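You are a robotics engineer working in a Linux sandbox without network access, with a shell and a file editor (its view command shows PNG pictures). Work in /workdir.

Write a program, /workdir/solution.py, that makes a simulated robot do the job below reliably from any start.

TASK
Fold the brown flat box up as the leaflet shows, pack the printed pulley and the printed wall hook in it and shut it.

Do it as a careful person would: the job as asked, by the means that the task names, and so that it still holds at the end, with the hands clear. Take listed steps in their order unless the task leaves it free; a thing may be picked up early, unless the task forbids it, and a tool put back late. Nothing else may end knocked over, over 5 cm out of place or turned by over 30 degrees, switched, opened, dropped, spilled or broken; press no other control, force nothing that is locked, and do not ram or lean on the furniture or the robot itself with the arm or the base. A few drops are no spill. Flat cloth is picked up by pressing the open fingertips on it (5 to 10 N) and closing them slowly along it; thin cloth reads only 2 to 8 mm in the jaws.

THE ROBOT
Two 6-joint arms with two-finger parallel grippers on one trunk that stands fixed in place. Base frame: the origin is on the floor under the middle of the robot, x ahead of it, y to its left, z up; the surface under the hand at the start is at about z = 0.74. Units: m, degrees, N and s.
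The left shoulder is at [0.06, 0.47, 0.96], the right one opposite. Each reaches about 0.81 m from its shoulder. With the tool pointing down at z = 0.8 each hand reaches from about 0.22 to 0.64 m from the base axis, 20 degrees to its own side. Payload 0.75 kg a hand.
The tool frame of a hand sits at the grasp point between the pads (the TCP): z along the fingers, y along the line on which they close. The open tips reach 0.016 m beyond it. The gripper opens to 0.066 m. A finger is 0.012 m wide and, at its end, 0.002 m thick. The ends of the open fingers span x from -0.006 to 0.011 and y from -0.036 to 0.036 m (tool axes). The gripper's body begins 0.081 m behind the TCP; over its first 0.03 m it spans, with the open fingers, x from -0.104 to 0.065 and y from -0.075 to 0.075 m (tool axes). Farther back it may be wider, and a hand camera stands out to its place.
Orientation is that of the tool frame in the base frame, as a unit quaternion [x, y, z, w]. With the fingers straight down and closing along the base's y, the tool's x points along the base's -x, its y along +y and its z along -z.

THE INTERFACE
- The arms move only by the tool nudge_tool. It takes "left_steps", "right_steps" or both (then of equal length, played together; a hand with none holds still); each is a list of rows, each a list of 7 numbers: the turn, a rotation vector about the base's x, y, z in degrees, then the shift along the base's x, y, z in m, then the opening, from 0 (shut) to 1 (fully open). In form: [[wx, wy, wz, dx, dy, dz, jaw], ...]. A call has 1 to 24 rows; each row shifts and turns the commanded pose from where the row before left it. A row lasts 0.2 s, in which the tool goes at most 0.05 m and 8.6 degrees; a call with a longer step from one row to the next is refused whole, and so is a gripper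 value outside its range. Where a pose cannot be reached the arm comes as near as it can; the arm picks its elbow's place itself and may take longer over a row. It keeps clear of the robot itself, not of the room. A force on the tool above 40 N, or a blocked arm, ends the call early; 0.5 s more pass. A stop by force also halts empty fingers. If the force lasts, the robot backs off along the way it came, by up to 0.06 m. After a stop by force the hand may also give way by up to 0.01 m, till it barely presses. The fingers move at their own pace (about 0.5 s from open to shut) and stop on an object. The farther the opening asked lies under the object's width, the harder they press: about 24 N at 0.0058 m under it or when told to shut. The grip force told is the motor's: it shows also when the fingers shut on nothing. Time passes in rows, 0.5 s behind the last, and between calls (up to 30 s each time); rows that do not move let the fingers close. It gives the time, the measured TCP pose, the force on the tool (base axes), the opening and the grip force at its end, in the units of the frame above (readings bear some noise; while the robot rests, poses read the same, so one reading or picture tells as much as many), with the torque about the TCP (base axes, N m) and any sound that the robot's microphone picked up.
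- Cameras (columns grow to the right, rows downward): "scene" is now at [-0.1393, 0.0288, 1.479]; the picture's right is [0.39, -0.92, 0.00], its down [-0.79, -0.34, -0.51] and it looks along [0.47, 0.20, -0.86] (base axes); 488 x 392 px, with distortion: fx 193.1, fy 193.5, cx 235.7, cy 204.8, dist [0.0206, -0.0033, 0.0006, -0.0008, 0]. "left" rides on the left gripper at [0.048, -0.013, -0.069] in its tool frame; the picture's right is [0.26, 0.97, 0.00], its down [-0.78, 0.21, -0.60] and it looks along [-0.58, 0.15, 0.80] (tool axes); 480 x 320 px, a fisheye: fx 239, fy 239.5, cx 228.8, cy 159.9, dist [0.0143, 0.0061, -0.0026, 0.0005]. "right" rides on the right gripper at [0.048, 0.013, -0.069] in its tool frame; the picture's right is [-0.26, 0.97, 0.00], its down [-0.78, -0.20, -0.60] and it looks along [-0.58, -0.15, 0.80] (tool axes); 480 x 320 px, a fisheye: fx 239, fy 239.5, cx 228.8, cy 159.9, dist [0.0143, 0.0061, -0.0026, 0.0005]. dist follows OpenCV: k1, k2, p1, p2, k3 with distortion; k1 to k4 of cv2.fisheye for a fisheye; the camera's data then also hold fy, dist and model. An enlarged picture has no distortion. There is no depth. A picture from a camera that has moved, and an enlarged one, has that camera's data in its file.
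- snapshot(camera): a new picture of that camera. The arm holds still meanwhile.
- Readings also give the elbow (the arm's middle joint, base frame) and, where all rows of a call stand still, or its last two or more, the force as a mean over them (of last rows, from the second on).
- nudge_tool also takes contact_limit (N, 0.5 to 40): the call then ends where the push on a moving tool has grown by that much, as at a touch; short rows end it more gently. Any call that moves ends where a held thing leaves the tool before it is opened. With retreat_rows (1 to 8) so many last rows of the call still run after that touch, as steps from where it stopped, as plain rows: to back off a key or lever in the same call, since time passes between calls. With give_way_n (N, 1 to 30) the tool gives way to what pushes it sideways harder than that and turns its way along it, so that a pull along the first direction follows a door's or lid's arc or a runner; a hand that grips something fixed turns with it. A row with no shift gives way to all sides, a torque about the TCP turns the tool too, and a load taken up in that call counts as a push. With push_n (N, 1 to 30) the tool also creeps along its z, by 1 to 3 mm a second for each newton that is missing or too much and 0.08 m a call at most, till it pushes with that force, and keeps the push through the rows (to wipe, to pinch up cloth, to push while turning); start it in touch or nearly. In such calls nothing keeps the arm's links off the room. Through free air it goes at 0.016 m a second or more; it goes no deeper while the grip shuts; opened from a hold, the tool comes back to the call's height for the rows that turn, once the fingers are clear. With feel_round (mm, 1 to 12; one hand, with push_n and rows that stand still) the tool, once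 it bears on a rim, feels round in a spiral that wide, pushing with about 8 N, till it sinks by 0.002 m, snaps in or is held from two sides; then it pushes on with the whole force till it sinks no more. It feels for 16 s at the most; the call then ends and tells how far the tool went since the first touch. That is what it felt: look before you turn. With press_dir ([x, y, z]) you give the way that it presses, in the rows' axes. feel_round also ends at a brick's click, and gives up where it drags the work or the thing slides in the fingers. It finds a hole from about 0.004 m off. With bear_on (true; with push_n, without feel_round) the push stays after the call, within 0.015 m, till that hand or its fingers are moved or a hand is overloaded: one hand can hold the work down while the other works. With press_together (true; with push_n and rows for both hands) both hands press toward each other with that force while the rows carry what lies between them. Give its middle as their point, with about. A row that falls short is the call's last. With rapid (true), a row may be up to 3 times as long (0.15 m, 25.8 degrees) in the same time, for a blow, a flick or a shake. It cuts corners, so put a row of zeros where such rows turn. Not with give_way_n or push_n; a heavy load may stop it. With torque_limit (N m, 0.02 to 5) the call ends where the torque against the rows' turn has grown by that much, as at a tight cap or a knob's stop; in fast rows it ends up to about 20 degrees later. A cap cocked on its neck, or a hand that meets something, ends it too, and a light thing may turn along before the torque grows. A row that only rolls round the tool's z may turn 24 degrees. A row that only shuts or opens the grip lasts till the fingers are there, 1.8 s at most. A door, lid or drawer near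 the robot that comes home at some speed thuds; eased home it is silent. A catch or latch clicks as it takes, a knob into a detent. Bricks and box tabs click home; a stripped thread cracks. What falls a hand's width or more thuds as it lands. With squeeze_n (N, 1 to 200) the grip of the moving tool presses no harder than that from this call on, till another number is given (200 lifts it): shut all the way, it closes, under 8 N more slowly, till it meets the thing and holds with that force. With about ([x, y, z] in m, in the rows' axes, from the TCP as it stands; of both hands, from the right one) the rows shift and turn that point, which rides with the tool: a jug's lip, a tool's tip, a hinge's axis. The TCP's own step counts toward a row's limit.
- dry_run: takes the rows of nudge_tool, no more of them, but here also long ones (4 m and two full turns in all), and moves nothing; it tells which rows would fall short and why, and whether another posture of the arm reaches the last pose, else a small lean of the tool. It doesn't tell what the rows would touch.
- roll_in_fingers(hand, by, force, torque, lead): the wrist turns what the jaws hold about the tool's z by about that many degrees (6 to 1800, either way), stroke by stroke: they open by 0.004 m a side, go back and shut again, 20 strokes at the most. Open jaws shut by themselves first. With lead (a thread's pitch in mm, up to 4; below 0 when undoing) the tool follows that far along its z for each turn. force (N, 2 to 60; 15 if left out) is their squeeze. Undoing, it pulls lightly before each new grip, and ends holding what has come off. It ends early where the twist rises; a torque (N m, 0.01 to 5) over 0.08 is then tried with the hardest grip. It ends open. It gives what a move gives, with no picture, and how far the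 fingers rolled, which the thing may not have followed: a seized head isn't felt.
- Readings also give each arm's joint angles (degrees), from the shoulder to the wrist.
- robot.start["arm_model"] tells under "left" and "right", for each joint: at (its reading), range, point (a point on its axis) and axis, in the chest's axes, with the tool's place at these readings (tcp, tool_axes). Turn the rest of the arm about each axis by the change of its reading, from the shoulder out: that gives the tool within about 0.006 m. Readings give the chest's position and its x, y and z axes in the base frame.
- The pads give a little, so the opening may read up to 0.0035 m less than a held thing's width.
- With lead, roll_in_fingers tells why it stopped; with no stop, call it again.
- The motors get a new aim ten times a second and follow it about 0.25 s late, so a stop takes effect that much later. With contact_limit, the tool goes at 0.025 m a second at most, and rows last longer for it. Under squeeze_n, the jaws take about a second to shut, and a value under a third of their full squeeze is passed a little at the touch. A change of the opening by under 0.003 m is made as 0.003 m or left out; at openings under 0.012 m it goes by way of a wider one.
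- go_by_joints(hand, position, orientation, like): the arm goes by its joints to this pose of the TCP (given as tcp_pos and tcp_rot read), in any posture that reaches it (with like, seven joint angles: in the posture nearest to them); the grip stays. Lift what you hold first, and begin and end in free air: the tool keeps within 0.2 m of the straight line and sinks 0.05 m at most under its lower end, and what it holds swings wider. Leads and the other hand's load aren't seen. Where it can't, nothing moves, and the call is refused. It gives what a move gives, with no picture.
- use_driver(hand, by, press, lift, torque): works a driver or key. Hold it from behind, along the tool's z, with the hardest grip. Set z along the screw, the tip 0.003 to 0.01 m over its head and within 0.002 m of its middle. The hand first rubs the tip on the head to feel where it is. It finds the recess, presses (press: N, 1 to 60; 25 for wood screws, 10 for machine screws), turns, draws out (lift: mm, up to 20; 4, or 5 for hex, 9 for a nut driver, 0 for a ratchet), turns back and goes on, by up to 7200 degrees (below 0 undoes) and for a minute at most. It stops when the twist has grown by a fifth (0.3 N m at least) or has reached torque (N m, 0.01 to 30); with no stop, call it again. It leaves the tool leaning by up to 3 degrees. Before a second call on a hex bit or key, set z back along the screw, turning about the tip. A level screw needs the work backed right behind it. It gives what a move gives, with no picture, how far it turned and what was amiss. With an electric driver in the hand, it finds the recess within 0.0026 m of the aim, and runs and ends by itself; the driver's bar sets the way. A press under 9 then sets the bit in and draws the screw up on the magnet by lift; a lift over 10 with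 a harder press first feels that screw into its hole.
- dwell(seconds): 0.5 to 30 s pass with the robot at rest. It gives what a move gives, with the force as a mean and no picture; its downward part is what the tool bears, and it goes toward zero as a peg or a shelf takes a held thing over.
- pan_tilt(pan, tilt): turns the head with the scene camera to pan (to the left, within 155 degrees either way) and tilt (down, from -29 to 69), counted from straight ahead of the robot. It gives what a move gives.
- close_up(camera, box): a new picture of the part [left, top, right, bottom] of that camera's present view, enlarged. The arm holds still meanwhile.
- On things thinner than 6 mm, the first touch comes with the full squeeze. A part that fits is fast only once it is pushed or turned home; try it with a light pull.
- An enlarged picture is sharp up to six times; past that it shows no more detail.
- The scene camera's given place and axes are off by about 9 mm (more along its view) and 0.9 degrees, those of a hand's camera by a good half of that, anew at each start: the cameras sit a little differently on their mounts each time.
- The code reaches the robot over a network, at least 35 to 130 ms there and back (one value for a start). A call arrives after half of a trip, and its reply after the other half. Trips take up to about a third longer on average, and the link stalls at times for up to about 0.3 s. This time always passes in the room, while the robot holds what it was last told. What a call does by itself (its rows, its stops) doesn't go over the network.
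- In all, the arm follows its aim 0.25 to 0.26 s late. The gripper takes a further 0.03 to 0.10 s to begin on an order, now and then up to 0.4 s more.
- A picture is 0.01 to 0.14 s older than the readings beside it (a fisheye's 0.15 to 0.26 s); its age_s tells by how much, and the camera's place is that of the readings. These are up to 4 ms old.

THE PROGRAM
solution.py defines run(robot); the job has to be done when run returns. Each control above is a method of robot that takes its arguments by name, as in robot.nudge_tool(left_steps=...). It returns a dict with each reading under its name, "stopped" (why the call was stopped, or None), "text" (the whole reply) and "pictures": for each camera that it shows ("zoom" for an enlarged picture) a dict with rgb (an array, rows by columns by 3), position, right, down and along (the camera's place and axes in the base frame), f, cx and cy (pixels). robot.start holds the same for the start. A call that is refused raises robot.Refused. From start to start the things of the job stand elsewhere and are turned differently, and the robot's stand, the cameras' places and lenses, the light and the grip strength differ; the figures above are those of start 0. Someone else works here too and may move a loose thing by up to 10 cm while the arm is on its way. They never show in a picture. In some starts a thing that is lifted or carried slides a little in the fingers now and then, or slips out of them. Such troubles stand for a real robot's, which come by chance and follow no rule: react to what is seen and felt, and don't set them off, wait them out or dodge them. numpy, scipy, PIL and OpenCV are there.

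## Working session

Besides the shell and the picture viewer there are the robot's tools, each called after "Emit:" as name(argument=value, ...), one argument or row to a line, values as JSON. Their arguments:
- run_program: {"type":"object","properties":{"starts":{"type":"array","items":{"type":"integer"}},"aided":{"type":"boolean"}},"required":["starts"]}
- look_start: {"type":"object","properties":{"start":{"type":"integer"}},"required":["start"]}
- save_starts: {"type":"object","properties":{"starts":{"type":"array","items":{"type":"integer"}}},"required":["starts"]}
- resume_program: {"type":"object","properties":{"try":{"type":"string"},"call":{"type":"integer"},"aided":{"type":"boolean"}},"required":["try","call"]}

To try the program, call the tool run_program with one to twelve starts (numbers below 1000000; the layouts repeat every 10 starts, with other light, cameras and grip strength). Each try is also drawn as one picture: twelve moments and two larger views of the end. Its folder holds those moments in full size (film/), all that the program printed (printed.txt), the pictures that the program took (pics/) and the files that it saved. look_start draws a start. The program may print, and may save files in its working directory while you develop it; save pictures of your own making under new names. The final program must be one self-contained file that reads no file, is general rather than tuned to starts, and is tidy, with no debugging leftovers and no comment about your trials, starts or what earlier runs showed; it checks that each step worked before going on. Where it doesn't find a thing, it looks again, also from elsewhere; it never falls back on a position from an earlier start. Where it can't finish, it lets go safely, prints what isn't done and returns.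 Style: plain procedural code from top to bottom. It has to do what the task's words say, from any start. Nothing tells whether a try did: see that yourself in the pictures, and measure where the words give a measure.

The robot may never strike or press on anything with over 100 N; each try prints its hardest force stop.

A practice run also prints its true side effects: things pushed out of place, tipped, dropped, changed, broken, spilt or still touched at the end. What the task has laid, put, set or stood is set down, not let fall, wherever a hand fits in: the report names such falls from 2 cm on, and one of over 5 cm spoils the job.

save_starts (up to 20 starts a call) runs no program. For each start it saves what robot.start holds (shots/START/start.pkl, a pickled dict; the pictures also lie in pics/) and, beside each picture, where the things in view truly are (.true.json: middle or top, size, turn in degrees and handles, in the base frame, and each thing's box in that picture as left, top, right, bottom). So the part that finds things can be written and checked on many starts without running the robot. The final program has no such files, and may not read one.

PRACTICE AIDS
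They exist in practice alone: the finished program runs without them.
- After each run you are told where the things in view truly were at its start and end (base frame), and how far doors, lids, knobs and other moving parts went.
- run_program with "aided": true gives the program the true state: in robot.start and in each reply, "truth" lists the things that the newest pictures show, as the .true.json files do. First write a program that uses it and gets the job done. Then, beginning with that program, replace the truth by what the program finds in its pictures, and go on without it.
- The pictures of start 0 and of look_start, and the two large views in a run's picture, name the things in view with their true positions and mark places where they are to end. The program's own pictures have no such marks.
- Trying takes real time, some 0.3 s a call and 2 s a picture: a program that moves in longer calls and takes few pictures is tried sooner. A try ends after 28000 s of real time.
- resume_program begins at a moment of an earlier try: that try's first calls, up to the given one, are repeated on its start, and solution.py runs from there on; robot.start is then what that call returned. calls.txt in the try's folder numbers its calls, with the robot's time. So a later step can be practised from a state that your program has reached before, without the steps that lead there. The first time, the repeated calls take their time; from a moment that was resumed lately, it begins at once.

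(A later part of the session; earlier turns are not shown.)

```bash
cd /workdir; cat src/h_run.py src/c_model.py; cat dev/mk.sh dev/s.sh
```

```text
# ---------------------------------------------------------------- the job

# What to do, and the box's pose (x, y, turn) at which both arms reach well for it.
STEPS = (('fold the near side up', (0.447, -0.042, -13), fold_side, -1),
         ('fold the far side up', (0.418, -0.05, -18), fold_side, 1),
         ('fold the back ears in', (0.418, -0.05, -18), fold_ears, 'right'),
         ('fold the front ears in', (0.42, 0.085, 0), fold_ears, 'left'),
         ('fold the front wall up', (0.42, 0.085, 0), curl_front),
         ('lock the front wall', (0.42, 0.085, 0), lock_front),
         ('fold the back wall up', (0.40, 0.02, 5), raise_back),
         ('fold the far wing in', (0.39, 0.04, -20), fold_wing, 1),
         ('fold the near wing in', (0.40, -0.025, 13), fold_wing, -1),
         ('fold the flap in', (0.40, -0.025, 13), fold_flap),
         ('pack the pulley', (0.38, 0.0, -20), pack, 'pulley'),
         ('pack the wall hook', (0.38, 0.0, -20), pack, 'wall hook'),
         ('shut the lid', (0.42, 0.03, 5), shut_lid))


def place_box(pose):
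    """Bring the box to a pose, unless it has only crept a little since it was put there."""
    for _ in range(4):
        locate()
        if not away(pose, *((0.02, 6) if S['placed'] == pose else (0.01, 4))):
            S['placed'] = pose
            return
        S['placed'] = None
        if S['folds'].get('inner', 0) < 90:
            shift_box(pose)
        else:
            carry_box(pose)
    raise Failed('the box could not be moved into reach')


def back_off():
    """Open the fingers a little, draw them out along themselves and stand back."""
    for hand in HANDS[::-1]:
        p, R = true_pose(hand)
        if p[2] < TABLE + 0.2:
            with contextlib.suppress(Failed):
                line(hand, [way(opening=min(gap(hand) + 0.02, OPENING))], rest=2)
                line(hand, [way(p - 0.04 * R[:, 2])], END)
        with contextlib.suppress(Failed):
            stand_back(hand)


def perform(what, pose, action, *arguments):
    for _ in range(4):
        try:
            place_box(pose)
            action(*arguments)
            return True
        except Failed as trouble:
            print('Trying to %s: %s.' % (what, trouble))
            back_off()
    return False


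def run(robot):
    left = list(STEPS)
    try:
        begin(robot)
        calibrate()
        while left and perform(*left[0]):
            left.pop(0)
    except (Failed, robot.Refused) as trouble:
        print('Stopping: %s.' % trouble)
        back_off()
    print('Not done: %s.' % ', '.join(step[0] for step in left) if left else 'The box is folded, packed and shut.')
# ---------------------------------------------------------------- the box as hinged panels
# Box frame: origin under the middle of the bottom, X toward the far side wall, Y toward the front wall, Z up.

def blank_panels():
    """name: (parent, a point of the crease, its axis, outline), all in the flat blank."""
    def mirrored(half):
        return half + [(-x, y) for x, y in half[::-1]]

    panels = {
        'bottom': (None, None, None, mirrored([(.0815, -.0767), (.0815, .0767)])),
        'front': ('bottom', (0, .0767), (1, 0), mirrored([(.082, .0767), (.082, .125)])),
        'top': ('front', (0, .125), (1, 0), mirrored([(.0785, .125), (.0785, .1316)])),
        'inner': ('top', (0, .1316), (1, 0),
                  mirrored([(.0785, .1316), (.0757, .178), (.062, .178), (.060, .181), (.029, .181), (.027, .178)])),
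        'back': ('bottom', (0, -.0767), (-1, 0), mirrored([(.0805, -.1247), (.0805, -.0767)])),
        'lid': ('back', (0, -.1247), (-1, 0), mirrored([(.077, -.2676), (.077, -.1247)])),
        'flap': ('lid', (0, -.2676), (-1, 0), mirrored([(.060, -.308), (.0715, -.2676)]))}
    side = [(.0815, -.0735), (.129, -.0735), (.129, .0735), (.0815, .0735)]
    front_ear = [(.084, .0735), (.127, .0735), (.127, .1135), (.117, .1333), (.084, .1333)]
    back_ear = [(.084, -.129), (.117, -.129), (.127, -.109), (.127, -.0735), (.084, -.0735)]
    wing = [(.077, -.2615), (.116, -.246), (.116, -.1755), (.109, -.161), (.101, -.149), (.092, -.139),
            (.084, -.1335), (.077, -.1315)]
    for where, s in (('far', 1), ('near', -1)):
        for name, parent, point, axis, outline in (
                ('side', 'bottom', (s * .0815, 0), (0, -s), side),
                ('front ear', where + ' side', (0, .0735), (1, 0), front_ear),
                ('back ear', where + ' side', (0, -.0735), (-1, 0), back_ear),
                ('wing', 'lid', (s * .077, 0), (0, -s), wing)):
            panels[where + ' ' + name] = (parent, point, axis, [(s * x, y) for x, y in outline][::s])
    return panels


PANELS = blank_panels()
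THICK = 0.003


def cut_edges(step=0.005):
    """Points (x, y, outward nx, ny) along each panel's share of the blank's outline."""
    outlines = {name: np.array(panel[3], 'float32') for name, panel in PANELS.items()}
    edges = {}
    for name, outline in outlines.items():
        points = []
        for a, b in zip(outline, np.roll(outline, -1, 0)):
            along = unit(b - a)
            out = np.array([along[1], -along[0]])
            n = int(np.linalg.norm(b - a) / step)
            for i in range(n):
                p = a + (b - a) * (i + 0.5) / n
                beyond = tuple(float(v) for v in 1000 * (p + 0.005 * out))
                if all(cv2.pointPolygonTest(1000 * o, beyond, False) < 0 for o in outlines.values()):
                    points.append([*p, *out])
        edges[name] = np.array(points).reshape(-1, 4)
    return edges


CUT_EDGES = cut_edges()


def panel_frames(folds):
    """For each panel the turn and shift that take it from the flat blank to where these folds put it."""
    frames = {'bottom': (np.eye(3), np.zeros(3))}
    for name, (parent, point, axis, _) in PANELS.items():
        if parent:
            R = turn(np.array([*axis, 0.0]) * folds.get(name, 0))
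            c = np.array([*point, THICK / 2])
            A, a = frames[parent]
            frames[name] = (A @ R, A @ (c - R @ c) + a)
    return frames


def from_box(points, pose=None):
    x, y, yaw = S['box'] if pose is None else pose
    return np.asarray(points, float) @ rz(yaw).T + [x, y, TABLE]


def to_box(points):
    x, y, yaw = S['box']
    return (np.asarray(points, float) - [x, y, TABLE]) @ rz(yaw)


def box_tool(azimuth, tilt, roll=0.0):
    return tool(S['box'][2] + azimuth, tilt, roll)


#!/bin/bash
cd /workdir; cat src/*.py dev/dbg.py - > solution.py
#!/bin/bash
# summary of the last N runs
cd /workdir; for d in $(ls -d runs/* | tail -${1:-1}); do echo "#### $d"; python3 - $d <<'PY'
import sys,re
out=[]
for l in open(sys.argv[1]+'/log.txt'):
    l=l.rstrip()
    if l.startswith('=='):
        m=re.match(r'== (\d+) (.*) t=(\d+)',l)
        out.append('['+m.group(1)+' '+' '.join(m.group(2).replace('fold the ','').replace(' the','').split()[:2])+']' if m else '\n'+l)
    elif re.search('Try|Stop|Not done|While|stopped|GAVE|FAILED|packed',l) and 'left the tool' not in l: out.append('\n   '+l[:150]+'\n')
    elif 'heard' in l: out.append(re.search('heard: ([^\']*)',l).group(1)[:30])
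    elif re.search(r'match [23]',l): out.append(re.search(r'\{.*\}',l).group(0).split(': ')[-1][:-1])
    elif ' plan ' in l: out.append('plan:'+'/'.join(l.split()[2:5]))
    elif ' found ' in l: out.append('f'+l.split('] ')[1].split()[2])
print(' '.join(out))
PY
done
```

```bash
cd /workdir; cat src/d_see.py src/d_see2.py
```

```text
# ---------------------------------------------------------------- cameras

def camera_axes(pic):
    return np.column_stack([pic['right'], pic['down'], pic['along']])


def placed(pic, position, axes):
    return dict(pic, position=position, right=axes[:, 0], down=axes[:, 1], along=axes[:, 2])


def nudged(pic, x):
    """The picture with its camera shifted by x[:3] (mm) and turned by x[3:] (degrees)."""
    return placed(pic, pic['position'] + np.asarray(x[:3]) / 1000, turn(x[3:]) @ camera_axes(pic))


def on_hand(pic, zero, mount):
    """A hand camera's picture, placed by the joints' zeros and the mount's error."""
    hand, (p0, R0) = pic['hand'], pic['read']
    p, R = forward(hand, inverse(hand, p0, R0) + zero)
    return placed(pic, p + R @ (R0.T @ (pic['told'][0] - p0) + mount[:3] / 1000), R @ turn(mount[3:]) @ R0.T @ pic['told'][1])


def corrected(pic):
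    if 'hand' in pic:
        return on_hand(pic, S['zero'][pic['hand']], S['mount'][pic['hand']])
    return nudged(placed(pic, *pic['told']), S['mount']['scene'])


def take(camera, box=None):
    """A picture, or an enlarged part of one, with its camera where the calibration puts it."""
    if box is None:
        pic = note(S['robot'].snapshot(camera=camera))['pictures'][camera]
    else:
        pic = note(S['robot'].close_up(camera=camera, box=[int(round(v)) for v in box]))['pictures']['zoom']
    pic = dict(pic, told=(np.array(pic['position']), camera_axes(pic)))
    if camera in HANDS:
        pic.update(hand=camera, read=read_pose(camera))
    return corrected(pic)


def close_look(centre, half):
    """The scene camera's enlarged view of what lies within about `half` of a point."""
    scene = corrected(S['scene'])
    u, v = project(scene, centre)[0]
    k = half * scene['f'] / ((centre - scene['position']) @ scene['along'])
    height, width = scene['rgb'].shape[:2]
    wide = k * width / height
    u, v = np.clip(u, wide, width - wide), np.clip(v, k, height - k)
    return take('scene', [u - wide, v - k, u + wide, v + k])


def project(pic, points):
    x, y, z = ((np.atleast_2d(points) - pic['position']) @ camera_axes(pic)).T
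    k = pic.get('dist')
    if pic.get('model') == 'fisheye':
        r = np.hypot(x, y) + 1e-12
        t = np.arctan2(r, z)
        s = t * (1 + k[0] * t ** 2 + k[1] * t ** 4 + k[2] * t ** 6 + k[3] * t ** 8) / r
        a, b = x * s, y * s
    else:
        z = np.maximum(z, 1e-4)
        a, b = x / z, y / z
        if k is not None:
            r2 = a * a + b * b
            s = 1 + k[0] * r2 + k[1] * r2 ** 2 + k[4] * r2 ** 3
            a, b = (a * s + 2 * k[2] * a * b + k[3] * (r2 + 2 * a * a),
                    b * s + k[2] * (r2 + 2 * b * b) + 2 * k[3] * a * b)
    return np.column_stack([pic['cx'] + pic['f'] * a, pic['cy'] + pic.get('fy', pic['f']) * b])


def sample(image, uv):
    uv = np.clip(uv, -1e4, 1e4).astype('float32')
    return cv2.remap(image, uv[..., 0], uv[..., 1], cv2.INTER_LINEAR, borderValue=(np.nan,) * 4)


def top_view(pic, xs, ys, z):
    """The picture's colours on a level grid (rows along x, columns along y)."""
    X, Y = np.meshgrid(xs, ys, indexing='ij')
    uv = project(pic, np.column_stack([X.ravel(), Y.ravel(), np.full(X.size, z)]))
    return sample(pic['rgb'].astype('float32'), uv.reshape(*X.shape, 2))


def brownness(pic):
    if 'brown' not in pic:
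        rgb = cv2.GaussianBlur(pic['rgb'].astype('float32'), (0, 0), 0.8)
        brown = rgb[..., 0] - rgb[..., 2]
        if 'hand' in pic:
            dark = (rgb.sum(2) < 0.3 * np.percentile(rgb.sum(2), 80)).astype('uint8')
            dark = cv2.dilate(cv2.morphologyEx(dark, cv2.MORPH_OPEN, np.ones((7, 7))), np.ones((5, 5)))
            brown[dark > 0] = np.nan
        pic['brown'] = brown
    return pic['brown']


def flat_outline(names):
    """Points on the upper cut edges of these flat panels, and points just outside them (box frame)."""
    e = np.vstack([CUT_EDGES[n] for n in names])
    points = np.column_stack([e[:, :2], np.full(len(e), THICK)])
    return points, np.column_stack([e[:, 2:], np.zeros(len(e))])


def find_outline(pic, points, outward, reach):
    """Where the card's colour ends, within `reach` pixels across each outline point: pixels, normals, found."""
    brown = brownness(pic)
    uv = project(pic, points)
    along = project(pic, points + 0.001 * np.cross(UP, outward)) - uv
    normal = np.column_stack([along[:, 1], -along[:, 0]])
    normal /= np.linalg.norm(normal, axis=1)[:, None] + 1e-9
    normal *= np.sign(((project(pic, points + 0.001 * outward) - uv) * normal).sum(1))[:, None]
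    s = np.arange(-reach - 2, reach + 2.01, 0.5)
    profile = sample(brown, uv[:, None] + s[None, :, None] * normal[:, None])
    fall, s = np.nan_to_num(profile[:, :-6] - profile[:, 6:]), s[3:-3]
    peaks = (fall >= np.roll(fall, 1, 1)) & (fall >= np.roll(fall, -1, 1))
    i = 1 + (fall * peaks * (1 - 0.3 * np.abs(s) / reach))[:, 1:-1].argmax(1)
    a, b, c = (fall[np.arange(len(uv)), i + d] for d in (-1, 0, 1))
    offset = s[i] + 0.5 * np.clip(0.5 * (a - c) / np.minimum(a - 2 * b + c, -1e-6), -1, 1)
    found = (b > 0.22 * (np.nanpercentile(brown, 90) - np.nanpercentile(brown, 10))) & (b >= a) & (b >= c)
    return uv + offset[:, None] * normal, normal, found


def outline_errors(pic, points, match):
    pixels, normal, found = match
    return ((project(pic, points[found]) - pixels[found]) * normal[found]).sum(1)


def fit_flat(pic, names, pose, reaches, doubt=0.0):
    """The pose that lays these flat panels' outline on a picture whose distance is in doubt, and how many points agree."""
    points, outward = flat_outline(names)
    scale, x = np.array([0.001, 0.001, 0.3]), np.zeros(4)

    def view(x):
        return nudged(pic, np.r_[doubt * x[3] * pic['along'], 0, 0, 0]), from_box(points, pose + x[:3] * scale)

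    for reach in reaches:
        match = find_outline(*view(x), outward @ rz(pose[2]).T, reach)
        fit = least_squares(lambda x: np.r_[outline_errors(*view(x), match), 0.05 * x], x, loss='cauchy', f_scale=max(reach / 5, 0.7))
        x = fit.x
    return pose + x[:3] * scale, int((np.abs(fit.fun[:-4]) < 3).sum())


def search_blank(scene):
    """The flat blank's rough pose: where its shape best covers brown and is ringed by something else."""
    cell = 0.005
    xs, ys = np.arange(-0.1, 1.05, cell), np.arange(-0.85, 0.85, cell)
    r, g, b = np.nan_to_num(top_view(scene, xs, ys, TABLE)).transpose(2, 0, 1)
    warmth = (r - b) / (r + g + b + 30)
    low, high = np.percentile(warmth[70:150, 100:240], [20, 92])
    card = (np.clip((warmth - low) / (high - low), 0, 1) * (g < r) * (g > b)).astype('float32')
    best = (-1, None)
    for yaw in range(-180, 180, 4):
        shape = np.zeros((141, 141), 'uint8')
        for panel in PANELS.values():
            corners = np.array(panel[3]) @ rz(yaw)[:2, :2].T / cell + 70
            cv2.fillPoly(shape, [np.round(corners[:, ::-1]).astype('int32')], 1)
        ring = cv2.dilate(shape, np.ones((7, 7))) - shape
        score = cv2.matchTemplate(card, (shape / shape.sum() - ring / ring.sum()).astype('float32'), cv2.TM_CCORR)
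        i, j = np.unravel_index(score.argmax(), score.shape)
        if score[i, j] > best[0]:
            best = (score[i, j], (xs[i + 70], ys[j + 70], yaw))
    return best


def locate_blank():
    for pan, tilt in ((None, None), (-15, 55), (15, 45)):
        if pan is not None:
            note(S['robot'].pan_tilt(pan=pan, tilt=tilt))
        S['scene'] = take('scene')
        score, pose = search_blank(S['scene'])
        if score > 0.3:
            pic = close_look(from_box([0, -0.06, 0], pose), 0.24)
            S['box'], agree = fit_flat(pic, PANELS, pose, (20, 14, 8, 4), doubt=1)
            if agree > 100:
                return pic
    raise Failed('the flat box was not found')


def fit_camera(pic, points, outward, reaches):
    """The outline's pixels in a picture whose camera may stand well off its told place."""
    x = np.zeros(6)
    for reach in reaches:
        match = find_outline(nudged(pic, x), points, outward, reach)
        x = least_squares(lambda x: np.r_[outline_errors(nudged(pic, x), points, match), x / [15, 15, 15, 4, 4, 4] * reach / 6],
                          x, loss='cauchy', f_scale=max(reach / 5, 0.5)).x
    pixels, normal, found = match
    found[found] = np.abs(outline_errors(nudged(pic, x), points, match)) < 0.8
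    return pixels, normal, found


def calibration_views(hand):
    """Joint angles from which a hand's camera sees the blank, with the wrist turned in different ways."""
    side = 1 if hand == 'left' else -1
    centre = from_box([0, -0.05, 0])
    views = []
    for roll, tilt, lean, height in ((0, 35, 0, 0.23), (-60, 25, 30, 0.17), (-110, 30, -10, 0.21), (-40, 10, -40, 0.15),
                                     (30, 40, -35, 0.14), (100, 30, 15, 0.20), (70, 15, 45, 0.15), (0, 45, 35, 0.17)):
        bearing = heading(centre - SHOULDER[hand])
        R = tool(bearing + side * lean, tilt, side * roll)
        sight = R @ unit([-0.4, 0, 0.9])
        p = centre + sight * (height + 0.07) / min(sight[2], -0.75) - R @ [0.048, 0, -0.069]
        p[2] = TABLE + height
        p[0] = np.clip(p[0], 0.30 + 0.1 * R[0, 2], 0.52)
        for _ in range(40):
            q = joints_for(hand, p, R)
            if q[1] < 60 and q[2] > 35:
                break
            p[:2] -= 0.01 * unit((p - SHOULDER[hand])[:2])
        if joint_margin(q) > 5:
            views.append(q)
    return views


def fingertip_pixels(pics):
    """The corners of the two open fingertips in a hand's pictures: the tops of what stays dark in all of them."""
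    grey = np.median([pic['rgb'].mean(2) for pic in pics], axis=0).astype('float32')
    grey = cv2.resize(grey, None, fx=4, fy=4, interpolation=cv2.INTER_CUBIC)
    dark = cv2.morphologyEx((grey < 0.6 * np.median(grey[:400])).astype('uint8'), cv2.MORPH_OPEN, np.ones((3, 3)))
    _, labels = cv2.connectedComponents(dark)
    pixels = []
    for s, middle in zip((-1, 1), project(pics[0], finger_points(pics[0], [0.005, 0.042, -0.01]))):
        v, u = np.nonzero(labels == labels[int(4 * middle[1]), int(4 * middle[0])])
        top = np.argmin(v + 0.5 * s * u)
        pixels.append([(u[top] + 0.5) / 4 - 0.5, (v[top] + 0.5) / 4 - 0.5])
    return np.array(pixels)


def finger_points(pic, point):
    """A point of one open finger and its twin on the other, where they were when the picture was taken."""
    p, R = forward(pic['hand'], inverse(pic['hand'], *pic['read']) + S['zero'][pic['hand']])
    return p + (np.array([[1, -1, 1], [1, 1, 1]]) * point) @ R.T


def adjust_cameras(shots, tips):
    """Fit joint zeros, camera mounts and the blank's pose to the outlines and fingertips that the pictures show."""
    points, _ = flat_outline(PANELS)
    pose, axes = S['box'].copy(), S['scene']['told'][1]
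    spread = np.r_[np.tile([0.8, 0.8, 0.8, 2.5, 2.5, 4, 4, 4, 4, 0.4, 0.4, 0.4], 2), 6, 6, 16, 0.7, 0.7, 0.7]

    def unpack(x):
        for i, hand in enumerate(HANDS):
            S['zero'][hand], S['mount'][hand] = x[12 * i:12 * i + 6], x[12 * i + 6:12 * i + 12]
        S['mount']['scene'] = np.r_[axes @ x[24:27], x[27:30]]
        S['box'] = pose + x[30:] * [0.001, 0.001, 0.3]

    def errors(x):
        unpack(x)
        return np.concatenate([outline_errors(corrected(pic), from_box(points), match)[::2] / 1.5 for pic, match in shots]
                              + [(project(corrected(pic), finger_points(pic, TIP_CORNER)) - pixels).ravel() / 0.8 for pic, pixels in tips]
                              + [x[:30] / spread, x[30:] / 30])

    start = np.r_[S['zero']['left'], S['mount']['left'], S['zero']['right'], S['mount']['right'],
                  S['mount']['scene'][:3] @ axes, S['mount']['scene'][3:], 0, 0, 0]
    unpack(least_squares(errors, start, loss='soft_l1', x_scale='jac', max_nfev=25).x)
    return [np.sqrt(np.mean(outline_errors(corrected(pic), from_box(points), match) ** 2)) for pic, match in shots]


def calibrate():
    """Use the flat blank as a target to find the joints' zeros and where the three cameras really sit."""
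    points, outward = flat_outline(PANELS)
    for _ in range(4):
        before = locate_blank()
        pose = S['box'].copy()
        pics = [before]
        for hand in HANDS:
            for q in calibration_views(hand):
                swing({hand: q}, OPENING, rest=3)
                pics.append(take(hand))
            swing({hand: park_joints(hand)})
        pics.append(locate_blank())
        if np.all(np.abs(S['box'] - pose) < [0.002, 0.002, 0.5]):
            break
    else:
        raise Failed('the flat box did not lie still')
    seen = [[pic for pic in pics if pic.get('hand') == hand] for hand in HANDS]
    tips = [(own[0], fingertip_pixels(own)) for own in seen]
    for reaches in ((40, 25, 14, 7, 3), (8, 4, 2)):
        shots = [(pic, fit_camera(corrected(pic), from_box(points), outward @ rz(S['box'][2]).T,
                                  reaches if 'hand' in pic else (14, 7, 3))) for pic in pics]
        shots = [shot for shot in shots if shot[1][2].sum() > 50]
        errors = adjust_cameras(shots, tips)
    for hand in HANDS:
        hold_joints(hand, S['aim'][hand])
    for hand in HANDS:
        if sum(e < 2 and shot[0].get('hand') == hand for e, shot in zip(errors, shots)) < 4:
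            raise Failed('the %s hand camera could not be calibrated' % hand)
    for pic in (pics[-1], seen[0][0], seen[1][0]):
        learn_colours(corrected(pic))
    learn_clutter()


def begin(robot):
    S.clear()
    S.update(robot=robot, reading=robot.start, aim={}, goal={}, way={}, command={}, doubt={}, opening=dict.fromkeys(HANDS, OPENING),
             folds={}, colours={}, clutter=False, clicks=0, placed=None,
             zero={hand: np.zeros(6) for hand in HANDS}, mount={camera: np.zeros(6) for camera in (*HANDS, 'scene')})
    for hand in HANDS:
        S['way'][hand] = np.array([0, 0.3, 0, 0, 0, 0])
        S['command'][hand] = command_for(hand, read_joints(hand), S['way'][hand])
        hold_joints(hand, read_joints(hand))
    swing({hand: park_joints(hand) for hand in HANDS})
    note(robot.pan_tilt(pan=0, tilt=52))




# ---------------------------------------------------------------- seeing the half-folded box and the parts
# Every picture is laid out on the table's plane, where a thing covers the shadow that it casts from the camera.

CELL = 0.0015
GRID = np.arange(0.15, 0.85, CELL), np.arange(-0.55, 0.45, CELL)
SLABS = {name: np.array([(x, y, z) for x, y in panel[3] for z in (0, THICK)]) for name, panel in PANELS.items()}


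def cast(eye, points):
    """Where the rays from a camera through these points meet the table."""
    rays = points - eye
    return eye[:2] + rays[:, :2] * (TABLE - eye[2]) / np.minimum(rays[:, 2:], -0.02)


def shadow(eye, pose, frames):
    mask = np.zeros((len(GRID[0]), len(GRID[1])), 'uint8')
    for name, (A, a) in frames.items():
        cells = (cast(eye, from_box(SLABS[name] @ A.T + a, pose)) - [GRID[0][0], GRID[1][0]]) / CELL
        cv2.fillConvexPoly(mask, cv2.convexHull(np.round(16 * cells[:, ::-1]).astype('int32')), 1, shift=4)
    return mask


def table_colours(pic):
    rgb = top_view(dict(pic, rgb=cv2.GaussianBlur(pic['rgb'], (0, 0), 0.8)), *GRID, TABLE)
    r, g, b = np.nan_to_num(rgb).transpose(2, 0, 1)
    return (r - b) / (r + g + b + 30), r + g + b, g < 0.9 * b


def learn_colours(pic):
    """How warm the table and the card look to this camera, and how bright the card is."""
    warmth, bright, _ = table_colours(pic)
    card = shadow(pic['position'], S['box'], panel_frames({}))
    lit = bright > 0.4 * np.percentile(bright[card > 0], 90)
    around, card = (cv2.dilate(card, np.ones((21, 21))) > card) & lit, (card > 0) & lit
    S['colours'][pic.get('hand', 'scene')] = np.percentile(warmth[around], 35), np.median(warmth[card]), np.median(bright[card])


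def card_votes(pic):
    """+1 where the picture shows card, -1 where it shows something else, 0 where it cannot tell."""
    table, card, usual = S['colours'][pic.get('hand', 'scene')]
    warmth, bright, purple = table_colours(pic)
    votes = np.clip(4 * ((warmth - table) / (card - table) - 0.55), -1, 1)
    dark = cv2.morphologyEx(((bright < 0.55 * usual) & (votes < 0)).astype('uint8'), cv2.MORPH_OPEN, np.ones((3, 3)))
    votes[(dark > 0) | (bright < 0.25 * usual) | purple | S['clutter']] = 0
    return votes.astype('float32')


def learn_clutter():
    """Leave out the places around the flat box that could be taken for card, such as the floor."""
    scene = corrected(S['scene'])
    blank = cv2.dilate(shadow(scene['position'], S['box'], panel_frames({})), np.ones((15, 15)))
    S['clutter'] = cv2.dilate(((card_votes(scene) > -0.3) & (blank == 0)).astype('uint8'), np.ones((7, 7))) > 0


def match_box(pics, free=(), steps=(8, 4, 2, 1, 0.5)):
    """The pose and the free folds whose shadows cover the card best, and how well their rims agree (1 at best)."""
    views = [(pic['position'], card_votes(pic)) for pic in pics]
    scale = np.array([0.001, 0.001, 0.4] + [1.0] * len(free))

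    def shadows(x):
        frames = panel_frames({**S['folds'], **dict(zip(free, x[3:]))})
        return [(shadow(eye, x[:3], frames), votes) for eye, votes in views]

    def score(x):
        return sum(cv2.mean(votes, mask)[0] * cv2.countNonZero(mask) for mask, votes in shadows(x))

    x = np.r_[S['box'], [S['folds'].get(name, 0) for name in free]]
    for step in steps:
        best, improved = score(x), True
        while improved:
            improved = False
            for move in step * np.vstack([np.diag(scale), -np.diag(scale)]):
                while (tried := score(x + move)) > best:
                    x, best, improved = x + move, tried, True
        if step == 8:
            for i in range(3, len(x)):
                x = max((np.r_[x[:i], angle, x[i + 1:]] for angle in (x[i], *range(0, 101, 10))), key=score)
    mask, votes = shadows(x)[0]
    inner, outer = mask > cv2.erode(mask, np.ones((11, 11))), cv2.dilate(mask, np.ones((11, 11))) > mask
    agree = (votes[inner].sum() - votes[outer].sum()) / (np.abs(votes[inner | outer]).sum() + 100)
    return x[:3], dict(zip(free, x[3:])), agree


def box_picture(half=0.22):
    return close_look(from_box([0, -0.06, 0.03]), half)


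def away(pose, distance, degrees):
    return np.linalg.norm(S['box'][:2] - pose[:2]) > distance or abs(S['box'][2] - pose[2]) > degrees


def loose_folds():
    """The folds that stand free: the back wall and the lid once they are up, and a front wall that is half up."""
    if S['folds'].get('back'):
        return 'back', 'lid'
    return ('front',) if 0 < S['folds'].get('front', 0) < 75 else ()


def locate():
    """Find the box's pose anew; while its lid lies flat, the lid's cut edges tell it best."""
    free = loose_folds()
    for half in (0.22, 0.26, 0.3, 0.22):
        pic, before = box_picture(half), S['box']
        S['box'], folds, agree = match_box([pic], free)
        if agree > 0.6 and not away(before, 0.03, 10):
            S['folds'].update(folds)
            if not S['folds'].get('back'):
                flat = [name for name, (A, _) in panel_frames(S['folds']).items() if A[2, 2] > 0.999]
                S['box'], _ = fit_flat(pic, flat, S['box'], (8, 4))
            return
    raise Failed('the box was not found')


def watch_box(distance=0.007, degrees=3):
    if away(match_box([box_picture()], steps=(4, 2, 1))[0], distance, degrees):
        raise Failed('the box has moved')


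def check_fold(name, least, *hands):
    """Measure a fold with the scene camera and the cameras of these hands."""
    free = dict.fromkeys((*loose_folds(), name))
    angle = match_box([box_picture()] + [take(hand) for hand in hands], free, (8, 4, 2))[1][name]
    if angle < least:
        S['folds'][name] = max(angle, 0)
        raise Failed('the %s stands at only %.0f degrees' % (name, angle))


# name: the outline, the place to grip it and the width there. The hook is gripped across its x.
PARTS = {'pulley': (0.025 * np.array([rz(a)[0, :2] for a in range(0, 360, 15)]), (0, 0), 0.05),
         'wall hook': (np.array([(-36, -18), (36, -18), (36, 18), (7, 18), (7, 11), (29, 11), (29, -3), (21, -11), (-36, -11)]) / 1000,
                       (-0.014, -0.0145), 0.007)}
PART_HEIGHT = 0.019


def part_colour(name, rgb):
    r, g, b = np.nan_to_num(rgb).transpose(2, 0, 1)
    if name == 'pulley':
        return (np.minimum(g, b) - r > 0.08 * (r + g + b) + 4) & (b > 0.78 * g) & (g > 0.8 * b)
    return (np.minimum(r, b) - g > 0.05 * (r + g + b) + 3) & (b > 0.6 * r) & (r > 0.6 * b)


def fit_part(name, pic, near, reach):
    """A part's place, turn and side up within `reach` of a point, and how well its shape fits there."""
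    cell, size = 0.001, 70
    xs, ys = (c + np.arange(-reach - size * cell, reach + size * cell, cell) for c in near[:2])
    seen = part_colour(name, top_view(pic, xs, ys, TABLE)).astype('float32')
    seen = cv2.morphologyEx(seen, cv2.MORPH_CLOSE, np.ones((5, 5)))
    best = dict(fit=0.0)
    for yaw, mirror in [(0, 1)] if name == 'pulley' else [(yaw, mirror) for yaw in range(0, 360, 4) for mirror in (1, -1)]:
        outline, shape = near[:2] + (PARTS[name][0] * [1, mirror]) @ rz(yaw)[:2, :2].T, np.zeros((2 * size + 1, 2 * size + 1), 'uint8')
        for z in np.linspace(TABLE, TABLE + PART_HEIGHT, 6):
            corners = (cast(pic['position'], np.column_stack([outline, np.full(len(outline), z)])) - near[:2]) / cell + size
            cv2.fillPoly(shape, [np.round(16 * corners[:, ::-1]).astype('int32')], 1, shift=4)
        shared = cv2.matchTemplate(seen, shape.astype('float32'), cv2.TM_CCORR)
        i, j = np.unravel_index(shared.argmax(), shared.shape)
        fit = shared[i, j] / (shape.sum() + seen[i:i + 2 * size + 1, j:j + 2 * size + 1].sum() - shared[i, j])
        if fit > best['fit']:
            best = dict(fit=fit, place=np.array([xs[i + size], ys[j + size], TABLE]), yaw=yaw, mirror=mirror)
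    return best


def search_part(name, pic):
    """The patch of a picture that is most like the part in colour and shape."""
    cell = 0.003
    xs, ys = np.arange(0.24, 0.80, cell), np.arange(-0.42, 0.42, cell)
    seen = part_colour(name, top_view(pic, xs, ys, TABLE + PART_HEIGHT / 2)).astype('uint8')
    _, _, stats, middles = cv2.connectedComponentsWithStats(seen)
    areas, parts = stats[1:, 4] * cell ** 2, [dict(fit=0.0)]
    for k in [k for k in np.argsort(np.abs(areas - 0.0024)) if 0.0003 < areas[k] < 0.005][:2]:
        near = np.array([xs[0] + cell * middles[k + 1, 1], ys[0] + cell * middles[k + 1, 0], TABLE])
        parts.append(fit_part(name, pic if 'hand' in pic else close_look(near, 0.09), near, 0.03))
    return max(parts, key=lambda part: part['fit'])


def find_part(name):
    """Look for a part with the scene camera; if that does not show it whole, with each hand's camera too."""
    parts = [search_part(name, close_look(np.array([0.52, 0, TABLE]), 0.32))]
    for hand, x, y, azimuth in (('right', 0.52, -0.25, 60), ('left', 0.52, 0.25, -60), ('right', 0.36, -0.36, 0), ('left', 0.36, 0.16, -90)):
        if parts[-1]['fit'] > 0.65:
            break
        swing({hand: joints_for(hand, np.array([x, y, 1.0]), tool(azimuth, 0))}, OPENING, rest=3)
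        parts.append(search_part(name, take(hand)))
        stand_back(hand)
    part = max(parts, key=lambda part: part['fit'])
    if part['fit'] < 0.35:
        raise Failed('the %s was not found' % name)
    return part
```

```bash
cd /workdir; ls runs | tail -40; grep -h -i "stopped\|Trying" runs/096_*/printed.txt runs/097_*/printed.txt runs/09[2-5]_*/printed.txt 2>/dev/null | cut -c1-260 | head -40; cat dev/dbg.py
```

```text
092_start0
093_start0
094_start11
094_start13
094_start14
094_start15
094_start16
094_start17
095_start11
095_start13
095_start20
095_start22
095_start28
095_start29
096_start100
096_start101
096_start102
096_start103
096_start104
096_start105
096_start106
096_start107
096_start108
096_start109
097_start12347
097_start3335
097_start41230
097_start450018
097_start5553
097_start612344
097_start7771
097_start88806
097_start90212
097_start999999
098_start12347
099_start12347
100_start999999
101_start0
102_start0
103_start0
Trying to fold the front wall up: a move ended early: stopped in row 2 (left hand): the force on the tool passed its limit at 40 N (the readings are from after the stop); the commanded pose is now the measured one.

# ======== development aids
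import builtins, pickle, glob, time
np.set_printoptions(precision=4,suppress=True,linewidth=200)
D={'n':0,'truth':{}}
def print(*a,**k):
    with open('log.txt','a') as f: builtins.print(*a,file=f,**k)
_note=note
def note(r):
    D['n']+=1
    for t in r.get('truth',[]): D['truth'][t['name'].replace('brown flat box ','')]=t
    if 'clock' in r:
        extra=[l for l in r['text'].split('\n') if not l.startswith(('stops so far','clock','left_','right_','chest','head pan','left joints allow','right joints allow'))]
        if extra: print('   !',D['n'],[e[:230] for e in extra])
    return _note(r)
SHORT={'right side':'sN','left side':'sF','right front ear':'fN','left front ear':'fF','right back ear':'bN','left back ear':'bF','front wall':'F','wall top':'T','inner wall':'I','back wall':'B','lid':'L','right lid wing':'wN','left lid wing':'wF','lid flap':'P'}
def fm(v,k=1,d=0): return '['+' '.join(f'{x*k:.{d}f}' for x in v)+']'
def truebox():
    b=D['truth']['brown flat box']; return np.array([*b['centre'][:2],(b['yaw'])%360-180])
def tstate(ang=None):
    T=D['truth']; b=T.get('brown flat box')
    if not b: return ''
    return ' '.join(['box',fm(to_box(b['centre']),1000),f"{truebox()[2]-S['box'][2]:.0f}/{b['tilt']}"]+[f"{s}={T[n]['now']:.0f}" for n,s in SHORT.items() if n in T and (s in ang.split() if ang else abs(T[n]['now'])>1.5)])
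def show(h,tag='',ang=None,point=TIP):
    save(D['n'],True); p,R,_=S['goal'][h]; t=tip_at(h,point)
    print(D['n'],tag,h[0],'tip',fm(to_box(t),1000),'err',fm(to_box(t)-to_box(p+R@point),1000),'F',fm(np.array(S['reading'][h+'_force'])@rz(S['box'][2])),tstate(ang))
def save(tag,quiet=False):
    a={k:v for k,v in S.items() if k not in('robot','dbg')}
    a['reading']={k:v for k,v in a['reading'].items() if k not in('pictures','truth')}
    if 'scene' in a: a['scene']={k:(v if k!='rgb' else v.shape) for k,v in a['scene'].items() if k!='brown'}
    pickle.dump((a,D),open(f'state_{tag}.pkl','wb'))
    if not quiet: print('SAVED',tag,'call',D['n'])
def load(robot,run,tag):
    st=open('/workdir/dev/start.txt').read().strip() if False else '*'
    a,b=pickle.load(open(glob.glob(f'/workdir/runs/{run}*/state_{tag}.pkl')[0],'rb')); S.update(a); S.setdefault('doubt',{}); S.setdefault('placed',None); D.update(b); S['robot']=robot
    if isinstance(S['scene']['rgb'],tuple): S['scene']['rgb']=np.zeros(S['scene']['rgb'],'uint8')
bp=lambda *p: from_box(p)
def look(X=0,Y=0,half=0.14): return close_look(bp(X,Y,0.03),half)
def bR(az,tilt,lean=0,roll=0):
    return rz(S['box'][2]) @ ry(lean) @ tool(az,tilt,roll)
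def goto(hand,p,R,point=TIP,opening=None):
    swing({hand:joints_for(hand,p,R,point)},opening)

import sys as _sys
def where(skip=('line','attempt','wait','play','swing','where','_w','report','run','<module>','<lambda>')):
    f=_sys._getframe(1); out=[]
    while f:
        if f.f_code.co_name in globals() and f.f_code.co_name not in skip: out.append((f.f_code.co_name,f.f_lineno-f.f_code.co_firstlineno))
        f=f.f_back
    return out
_line,_wait,_locate,_standback=line,wait,locate,stand_back
def _changes():
    T=D['truth']; b=T.get('brown flat box'); last=D.setdefault('last',{})
    if not b: return ''
    o=[]
    for n,s in SHORT.items():
        if n in T and s in D.get('ang','').split(): last[s]=T[n]['now']; o.append(f"{s}={last[s]:.1f}")
        elif n in T and abs(T[n]['now']-last.get(s,0))>1.5: last[s]=T[n]['now']; o.append(f"{s}={last[s]:.0f}")
    for n in ('pulley','wall hook'):
        t=T.get('printed '+n)
        if t and D.get('todo','').endswith(n): o.append(n[0]+fm(to_box(t['centre']),1000)+'t%d'%t['tilt'])
    return ' '.join(['box',fm(to_box(b['centre']),1000),f"{(truebox()[2]-S['box'][2]+180)%360-180:.0f}/{b['tilt']:.0f}"]+o)
def line(hand,ways,point=TIP,rest=0,**o):
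    t=_line(hand,ways,point,rest,**o); w=where() or [('run',0)]
    if not S.get('offline'):
        save(D['n'],True)
        if w[0][0] not in D.get('quiet',('fly','stand_back','let_go')):
            p,R,_=S['goal'][hand]; a=tip_at(hand,point); r=S['reading']
            print(D['n'],'%s:%d'%w[0],hand[0],fm(to_box(a),1000),'e',fm(to_box(a)-to_box(p+R@point),1000),'F',fm(np.array(r[hand+'_force'])@rz(S['box'][2])),f"g{gap(hand)*1000:.1f}/{r[hand+'_grasp_force']:.0f}",_changes())
            if D.get('film') and w[0][0] in D['film']: look(*D.get('at',(0,0,0.16)))
    return t
def locate(*a,**k):
    r=_locate(*a,**k) if not S.get('offline') else 999
    if not S.get('offline'): save(D['n'],True); print(D['n'],'located',fm(S['box'],1,3),r,tstate(),'t=%.0f'%S['reading']['clock'])
    return r

_check_fold,_watch,_match,_perform,_find_part,_plan=check_fold,watch_box,match_box,perform,find_part,plan_grip
def watch_box(*a):
    if D.get('todo','').startswith('pack'):
        try: _watch(*a)
        finally: print(D['n'],'watched',_changes())
    else: _watch(*a)
def match_box(pics,free=(),*a,**k):
    r=_match(pics,free,*a,**k); T=D['truth']
    if 'brown flat box' in T:
        tb=truebox(); d=(r[0]-tb); d[2]=(d[2]+180)%360-180
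        print(D['n'],'  match',len(pics),fm(d*[1000,1000,1],1,1),{n:int(v) for n,v in r[1].items()},'%.2f'%r[2])
    else: print(D['n'],'  match',len(pics),fm(r[0],1,3),{n:int(v) for n,v in r[1].items()},'%.2f'%r[2])
    return r
def perform(what,*a):
    D['todo']=what; save(D['n'],True); print('==',D['n'],what,'t=%.0f'%S['reading']['clock'],tstate())
    return _perform(what,*a)
def find_part(name):
    p=_find_part(name); t=D['truth'].get('printed '+name)
    print(D['n'],'found',name,fm(p['place'][:2],1,3),p['yaw'],p['mirror'],'%.2f'%p['fit'],t and (t['centre'],t['yaw'],t['tilt'])); return p
def plan_grip(name,part):
    r=_plan(name,part)
    if not S.get('offline'): print(D['n'],'plan',*r[:3],fm(r[3],1000))
    return r
def go_on(robot,run,tag,first=None,last=None,steps=None):
    load(robot,run,tag); names=[s[0] for s in STEPS]
    i=names.index(D['todo']) if first is None else first
    for st in STEPS[i:last]:
        if not perform(*st): print('GAVE UP'); break
    print('== end',D['n'],'t=%.0f'%S['reading']['clock'],tstate()); save(D['n'],True)
_run=run
def run(robot):
    _run(robot); print('== end',D['n'],'t=%.0f'%S['reading']['clock'],tstate())
_together=together
def together(ways,point):
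    _together(ways,point)
    if not S.get('offline'):
        w=where(skip=('together','where'))[0]; r=S['reading']
        print(D['n'],'%s:%d'%w,*[f"{h[0]} {fm(to_box(tip_at(h,point)),1000)} e {fm(to_box(tip_at(h,point))-to_box(S['goal'][h][0]+S['goal'][h][1]@point),1000)} F {fm(np.array(r[h+'_force'])@rz(S['box'][2]))}" for h in HANDS],_changes())
def upto(robot,last):
    begin(robot); calibrate()
    for st in STEPS[:last]:
        if not perform(*st): print('GAVE UP'); break
    print('== end',D['n'],'t=%.0f'%S['reading']['clock'],tstate()); save(D['n'],True)
```

```bash
cd /workdir; for f in runs/09[4-7]_*/log.txt; do grep -H -B4 -A8 "passed its limit" $f | cut -c1-250 | sed 's#runs/##; s#/log.txt##' | head -30; done | head -120
```

```text
094_start14-134 located [0.418 -0.053 -11.572] None box [3 -1 2] 1/0 sN=78 t=216
094_start14-136   match 1 [-3.0 2.1 -0.6] {} 0.88
094_start14-138   match 1 [-3.0 1.1 -0.6] {} 0.88
094_start14-139 pry:12 r [101 -55 2] e [-1 -0 -0] F [-18 -22 27] g64.8/0 box [3 -1 2] 1/0
094_start14:   ! 140 ['stopped in row 9 (right hand): the force on the tool passed its limit at 40 N (the readings are from after the stop); the commanded pose is now the measured one']
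094_start14:Trying to fold the far side up: a move ended early: stopped in row 9 (right hand): the force on the tool passed its limit at 40 N (the readings are from after the stop); the commanded pose is now the measured one.
094_start14-141 back_off:6 r [97 -57 16] e [1 -0 0] F [-4 -8 2] g66.0/0 box [0 -2 1] -0/0 sF=5
094_start14-142 back_off:7 r [83 -55 65] e [2 -1 -3] F [11 16 -6] g66.0/0 box [0 -2 1] -0/0
094_start14-143 rise:2 r [81 -55 105] e [1 -1 -5] F [-1 -1 -9] g66.0/0 box [0 -2 1] -0/0
094_start14-146   match 1 [-2.0 2.1 -0.6] {} 0.92
094_start14-146 located [0.416 -0.053 -12.526] None box [3 -2 1] 1/0 sN=78 sF=5 t=232
094_start14-148   match 1 [-1.4 2.4 -0.5] {} 0.91
094_start14-150   match 1 [-2.4 1.4 -0.5] {} 0.91
094_start14-151 pry:12 r [103 -56 2] e [1 -1 -0] F [-15 -18 24] g65.5/0 box [3 -2 1] 1/0
095_start11-93 located [0.464 -0.039 -13.719] None box [-7 5 1] 1/0 sN=13 t=137
095_start11-95   match 1 [6.8 -6.1 -0.7] {} 0.73
095_start11-97   match 1 [7.8 -6.1 -0.7] {} 0.76
095_start11-98 pry:12 r [-103 -54 2] e [-1 1 -0] F [-3 -7 29] g65.7/0 box [-7 5 1] 1/0
095_start11:   ! 99 ['stopped in row 4 (right hand): the force on the tool passed its limit at 40 N (the readings are from after the stop); the commanded pose is now the measured one']
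095_start11:Trying to fold the near side up: a move ended early: stopped in row 4 (right hand): the force on the tool passed its limit at 40 N (the readings are from after the stop); the commanded pose is now the measured one.
095_start11-100 back_off:6 r [-107 -54 3] e [0 -0 0] F [1 1 -1] g66.0/0 box [-8 5 2] 1/0
095_start11-101 back_off:7 r [-110 -51 56] e [0 0 -1] F [-0 -2 -8] g66.0/0 box [-8 5 2] 1/0
095_start11-102 rise:2 r [-111 -49 109] e [-0 2 -1] F [-1 -2 -7] g66.0/0 box [-8 5 2] 1/0
095_start11-105   match 1 [6.8 -6.6 -0.7] {} 0.75
095_start11-105 located [0.463 -0.038 -13.765] None box [-7 5 2] 1/0 sN=13 t=152
095_start11-107   match 1 [8.7 -7.4 -1.2] {} 0.74
095_start11-109   match 1 [7.7 -7.4 -0.8] {} 0.77
095_start11-110 pry:12 r [-103 -55 1] e [-1 0 -1] F [-1 -5 27] g66.0/0 box [-7 5 1] 1/0
095_start20-229 located [0.429 0.080 -1.484] None box [1 6 1] 0/0 sN=77 sF=79 fN=73 fF=76 bN=87 bF=90 t=415
095_start20-231   match 1 [-0.1 -5.6 -0.5] {} 0.90
095_start20-233   match 1 [-0.1 -5.6 -0.5] {} 0.90
095_start20-234 pry:12 l [-0 152 2] e [-0 1 -1] F [4 -3 26] g65.7/0 box [1 6 2] 0/0
095_start20:   ! 235 ['stopped in row 2 (left hand): the force on the tool passed its limit at 40 N (the readings are from after the stop); the commanded pose is now the measured one']
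095_start20:Trying to fold the front wall up: a move ended early: stopped in row 2 (left hand): the force on the tool passed its limit at 40 N (the readings are from after the stop); the commanded pose is now the measured one.
095_start20-237 back_off:6 l [0 153 3] e [1 -0 -0] F [2 -1 -2] g65.7/0 box [1 9 2] 0/0
095_start20-238 back_off:7 l [3 154 58] e [1 -2 -0] F [-2 0 -9] g65.7/0 box [1 9 2] 0/0
095_start20-239 rise:2 l [3 155 109] e [1 -1 -1] F [-2 0 -8] g65.7/0 box [1 9 2] 0/0
095_start20-241   match 1 [-0.1 -5.1 -0.5] {} 0.91
095_start20-241 located [0.429 0.084 -1.431] None box [1 5 2] 0/0 sN=77 sF=79 fN=73 fF=76 bN=87 bF=90 t=430
095_start20-243   match 1 [0.0 -5.3 -0.4] {} 0.91
095_start20-245   match 1 [0.0 -5.3 -0.4] {} 0.90
095_start20-246 pry:12 l [0 153 2] e [0 2 -1] F [2 -1 27] g65.5/0 box [1 5 2] 0/0
095_start29-71 located [0.454 -0.047 -10.731] None box [-4 -1 2] -0/0 t=109
095_start29-73   match 1 [5.6 -0.6 0.3] {} 0.86
095_start29-75   match 1 [5.6 -0.6 0.3] {} 0.84
095_start29-76 pry:12 r [-104 -56 1] e [-2 -1 -1] F [1 2 25] g66.0/0 box [-4 -1 1] -0/0
095_start29:   ! 77 ['stopped in row 3 (right hand): the force on the tool passed its limit at 40 N (the readings are from after the stop); the commanded pose is now the measured one']
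095_start29:Trying to fold the near side up: a move ended early: stopped in row 3 (right hand): the force on the tool passed its limit at 40 N (the readings are from after the stop); the commanded pose is now the measured one.
095_start29-78 back_off:6 r [-103 -56 2] e [0 -0 0] F [2 4 -1] g65.8/0 box [-4 -1 1] -0/0
095_start29-79 back_off:7 r [-105 -52 56] e [0 1 -2] F [0 -2 -9] g65.8/0 box [-4 -1 1] -0/0
095_start29-80 rise:2 r [-106 -50 109] e [-1 3 -1] F [1 -1 -8] g65.8/0 box [-4 -1 1] -0/0
095_start29-83   match 1 [5.6 0.9 0.3] {} 0.86
095_start29-83 located [0.453 -0.046 -10.632] None box [-4 -2 1] -0/0 t=125
095_start29-85   match 1 [5.5 -0.2 0.4] {} 0.86
095_start29-87   match 1 [5.5 -0.2 0.4] {} 0.85
095_start29-88 pry:12 r [-103 -56 1] e [-1 -1 -1] F [3 2 25] g65.5/0 box [-4 -2 1] -0/0
097_start3335-214 located [0.432 0.071 -1.692] None box [-1 -3 2] 1/0 sN=80 sF=80 fN=71 fF=76 bN=88 bF=88 I=3 t=406
097_start3335-216   match 1 [0.8 3.1 -0.7] {} 0.92
097_start3335-218   match 1 [0.8 3.1 -0.7] {} 0.91
097_start3335-219 pry:12 l [-2 153 0] e [-2 2 -2] F [-2 -1 24] g65.6/0 box [-1 -3 2] 1/0
097_start3335:   ! 220 ['stopped in row 2 (left hand): the force on the tool passed its limit at 40 N (the readings are from after the stop); the commanded pose is now the measured one']
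097_start3335:Trying to fold the front wall up: a move ended early: stopped in row 2 (left hand): the force on the tool passed its limit at 40 N (the readings are from after the stop); the commanded pose is now the measured one.
097_start3335-222 back_off:6 l [-1 154 2] e [0 -1 0] F [4 -2 -0] g66.0/0 box [0 -2 2] 1/0
097_start3335-223 back_off:7 l [1 157 56] e [-0 0 -1] F [-2 1 -8] g66.0/0 box [0 -2 2] 1/0
097_start3335-224 rise:2 l [3 158 110] e [2 1 -0] F [-2 1 -9] g66.0/0 box [0 -2 2] 1/0
097_start3335-226   match 1 [0.8 3.1 -0.7] {} 0.93
097_start3335-226 located [0.433 0.072 -1.690] None box [-0 -3 2] 1/0 sN=80 sF=80 fN=71 fF=76 bN=88 bF=88 I=3 t=421
097_start3335-228   match 1 [0.5 3.0 -0.7] {} 0.92
097_start3335-230   match 1 [1.5 3.0 -0.7] {} 0.92
097_start3335-231 pry:12 l [0 152 0] e [0 1 -2] F [-4 1 23] g66.0/0 box [-0 -3 2] 1/0
097_start41230-82 located [0.451 -0.041 -13.002] None box [2 8 1] 1/0 sN=8 t=124
097_start41230-84   match 1 [-0.3 -7.3 -1.4] {} 0.80
097_start41230-86   match 1 [-1.3 -8.3 -1.0] {} 0.79
097_start41230-87 pry:12 r [-102 -54 1] e [-0 1 -2] F [2 12 26] g65.6/0 box [2 8 1] 1/0
097_start41230:   ! 88 ['stopped in row 9 (right hand): the force on the tool passed its limit at 40 N (the readings are from after the stop); the commanded pose is now the measured one']
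097_start41230:Trying to fold the near side up: a move ended early: stopped in row 9 (right hand): the force on the tool passed its limit at 40 N (the readings are from after the stop); the commanded pose is now the measured one.
097_start41230-89 back_off:6 r [-100 -51 14] e [-2 2 3] F [1 4 3] g65.2/0 box [10 10 1] 1/0 sN=10
097_start41230-90 back_off:7 r [-81 -50 62] e [0 -1 -2] F [-2 -1 -8] g66.0/0 box [11 10 1] 1/0
097_start41230-91 rise:2 r [-79 -50 107] e [2 -1 -3] F [-1 -2 -8] g66.0/0 box [11 10 1] 1/0
097_start41230-94   match 1 [-3.8 -7.3 -0.8] {} 0.76
097_start41230-94 located [0.460 -0.041 -12.910] None box [2 8 1] 1/0 sN=10 t=141
097_start41230-96   match 1 [-0.8 -8.4 -1.3] {} 0.77
097_start41230-98   match 1 [-1.8 -8.4 -0.9] {} 0.77
097_start41230-99 pry:12 r [-103 -57 1] e [-1 -2 -1] F [1 2 25] g65.5/0 box [2 8 1] 1/0
097_start7771-207 located [0.426 0.081 -1.514] None box [-8 5 1] 1/0 sN=80 sF=79 fN=75 fF=76 bN=89 bF=90 t=379
097_start7771-209   match 1 [9.2 -5.0 -0.5] {} 0.90
097_start7771-211   match 1 [9.2 -5.0 -0.5] {} 0.90
097_start7771-212 pry:12 l [-0 153 2] e [-0 2 -0] F [-6 4 28] g65.9/0 box [-8 5 1] 1/0
097_start7771:   ! 213 ['stopped in row 2 (left hand): the force on the tool passed its limit at 40 N (the readings are from after the stop); the commanded pose is now the measured one']
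097_start7771:Trying to fold the front wall up: a move ended early: stopped in row 2 (left hand): the force on the tool passed its limit at 40 N (the readings are from after the stop); the commanded pose is now the measured one.
097_start7771-215 back_off:6 l [0 155 3] e [0 1 0] F [1 -1 -0] g65.5/0 box [-7 6 2] 2/0
097_start7771-216 back_off:7 l [4 159 58] e [1 3 -0] F [-2 1 -8] g65.5/0 box [-7 6 2] 2/0
097_start7771-217 rise:2 l [4 160 111] e [1 3 1] F [-1 -0 -8] g65.5/0 box [-7 6 2] 2/0
097_start7771-219   match 1 [9.2 -5.0 -1.5] {} 0.90
097_start7771-219 located [0.427 0.082 -1.443] None box [-8 5 2] 1/0 sN=80 sF=79 fN=75 fF=76 bN=89 bF=90 t=394
097_start7771-221   match 1 [9.0 -5.0 -1.4] {} 0.91
097_start7771-223   match 1 [9.0 -5.0 -1.4] {} 0.90
097_start7771-224 pry:12 l [-1 153 2] e [-1 2 -1] F [-4 0 28] g65.5/0 box [-8 5 2] 1/0
097_start999999-255 located [0.427 0.078 -1.419] None box [-4 -1 2] -1/0 sN=78 sF=80 fN=74 fF=76 bN=89 bF=89 t=441
097_start999999-257   match 1 [5.0 2.1 0.6] {} 0.89
097_start999999-259   match 1 [5.0 2.1 0.6] {} 0.89
097_start999999-260 pry:12 l [0 152 1] e [0 1 -1] F [3 -2 25] g65.6/0 box [-4 -1 1] -1/0
097_start999999:   ! 261 ['stopped in row 2 (left hand): the force on the tool passed its limit at 40 N (the readings are from after the stop); the commanded pose is now the measured one']
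097_start999999:Trying to fold the front wall up: a move ended early: stopped in row 2 (left hand): the force on the tool passed its limit at 40 N (the readings are from after the stop); the commanded pose is now the measured one.
097_start999999-263 back_off:6 l [0 152 3] e [0 -1 0] F [1 -0 -1] g66.0/0 box [-4 1 2] -1/0
097_start999999-264 back_off:7 l [2 154 57] e [-1 -1 -0] F [-3 0 -8] g66.0/0 box [-4 1 2] -1/0
097_start999999-265 rise:2 l [3 154 110] e [1 -2 -0] F [-2 -0 -8] g66.0/0 box [-4 1 2] -1/0
097_start999999-267   match 1 [5.0 1.1 0.6] {} 0.90
097_start999999-267 located [0.427 0.080 -1.297] None box [-4 -1 2] -1/0 sN=78 sF=80 fN=74 fF=76 bN=88 bF=89 t=456
097_start999999-269   match 1 [5.3 1.0 0.7] {} 0.90
097_start999999-271   match 1 [5.3 1.0 0.7] {} 0.90
097_start999999-272 pry:12 l [-1 152 1] e [-1 1 -1] F [0 -0 27] g65.6/0 box [-4 -1 2] -1/0
```

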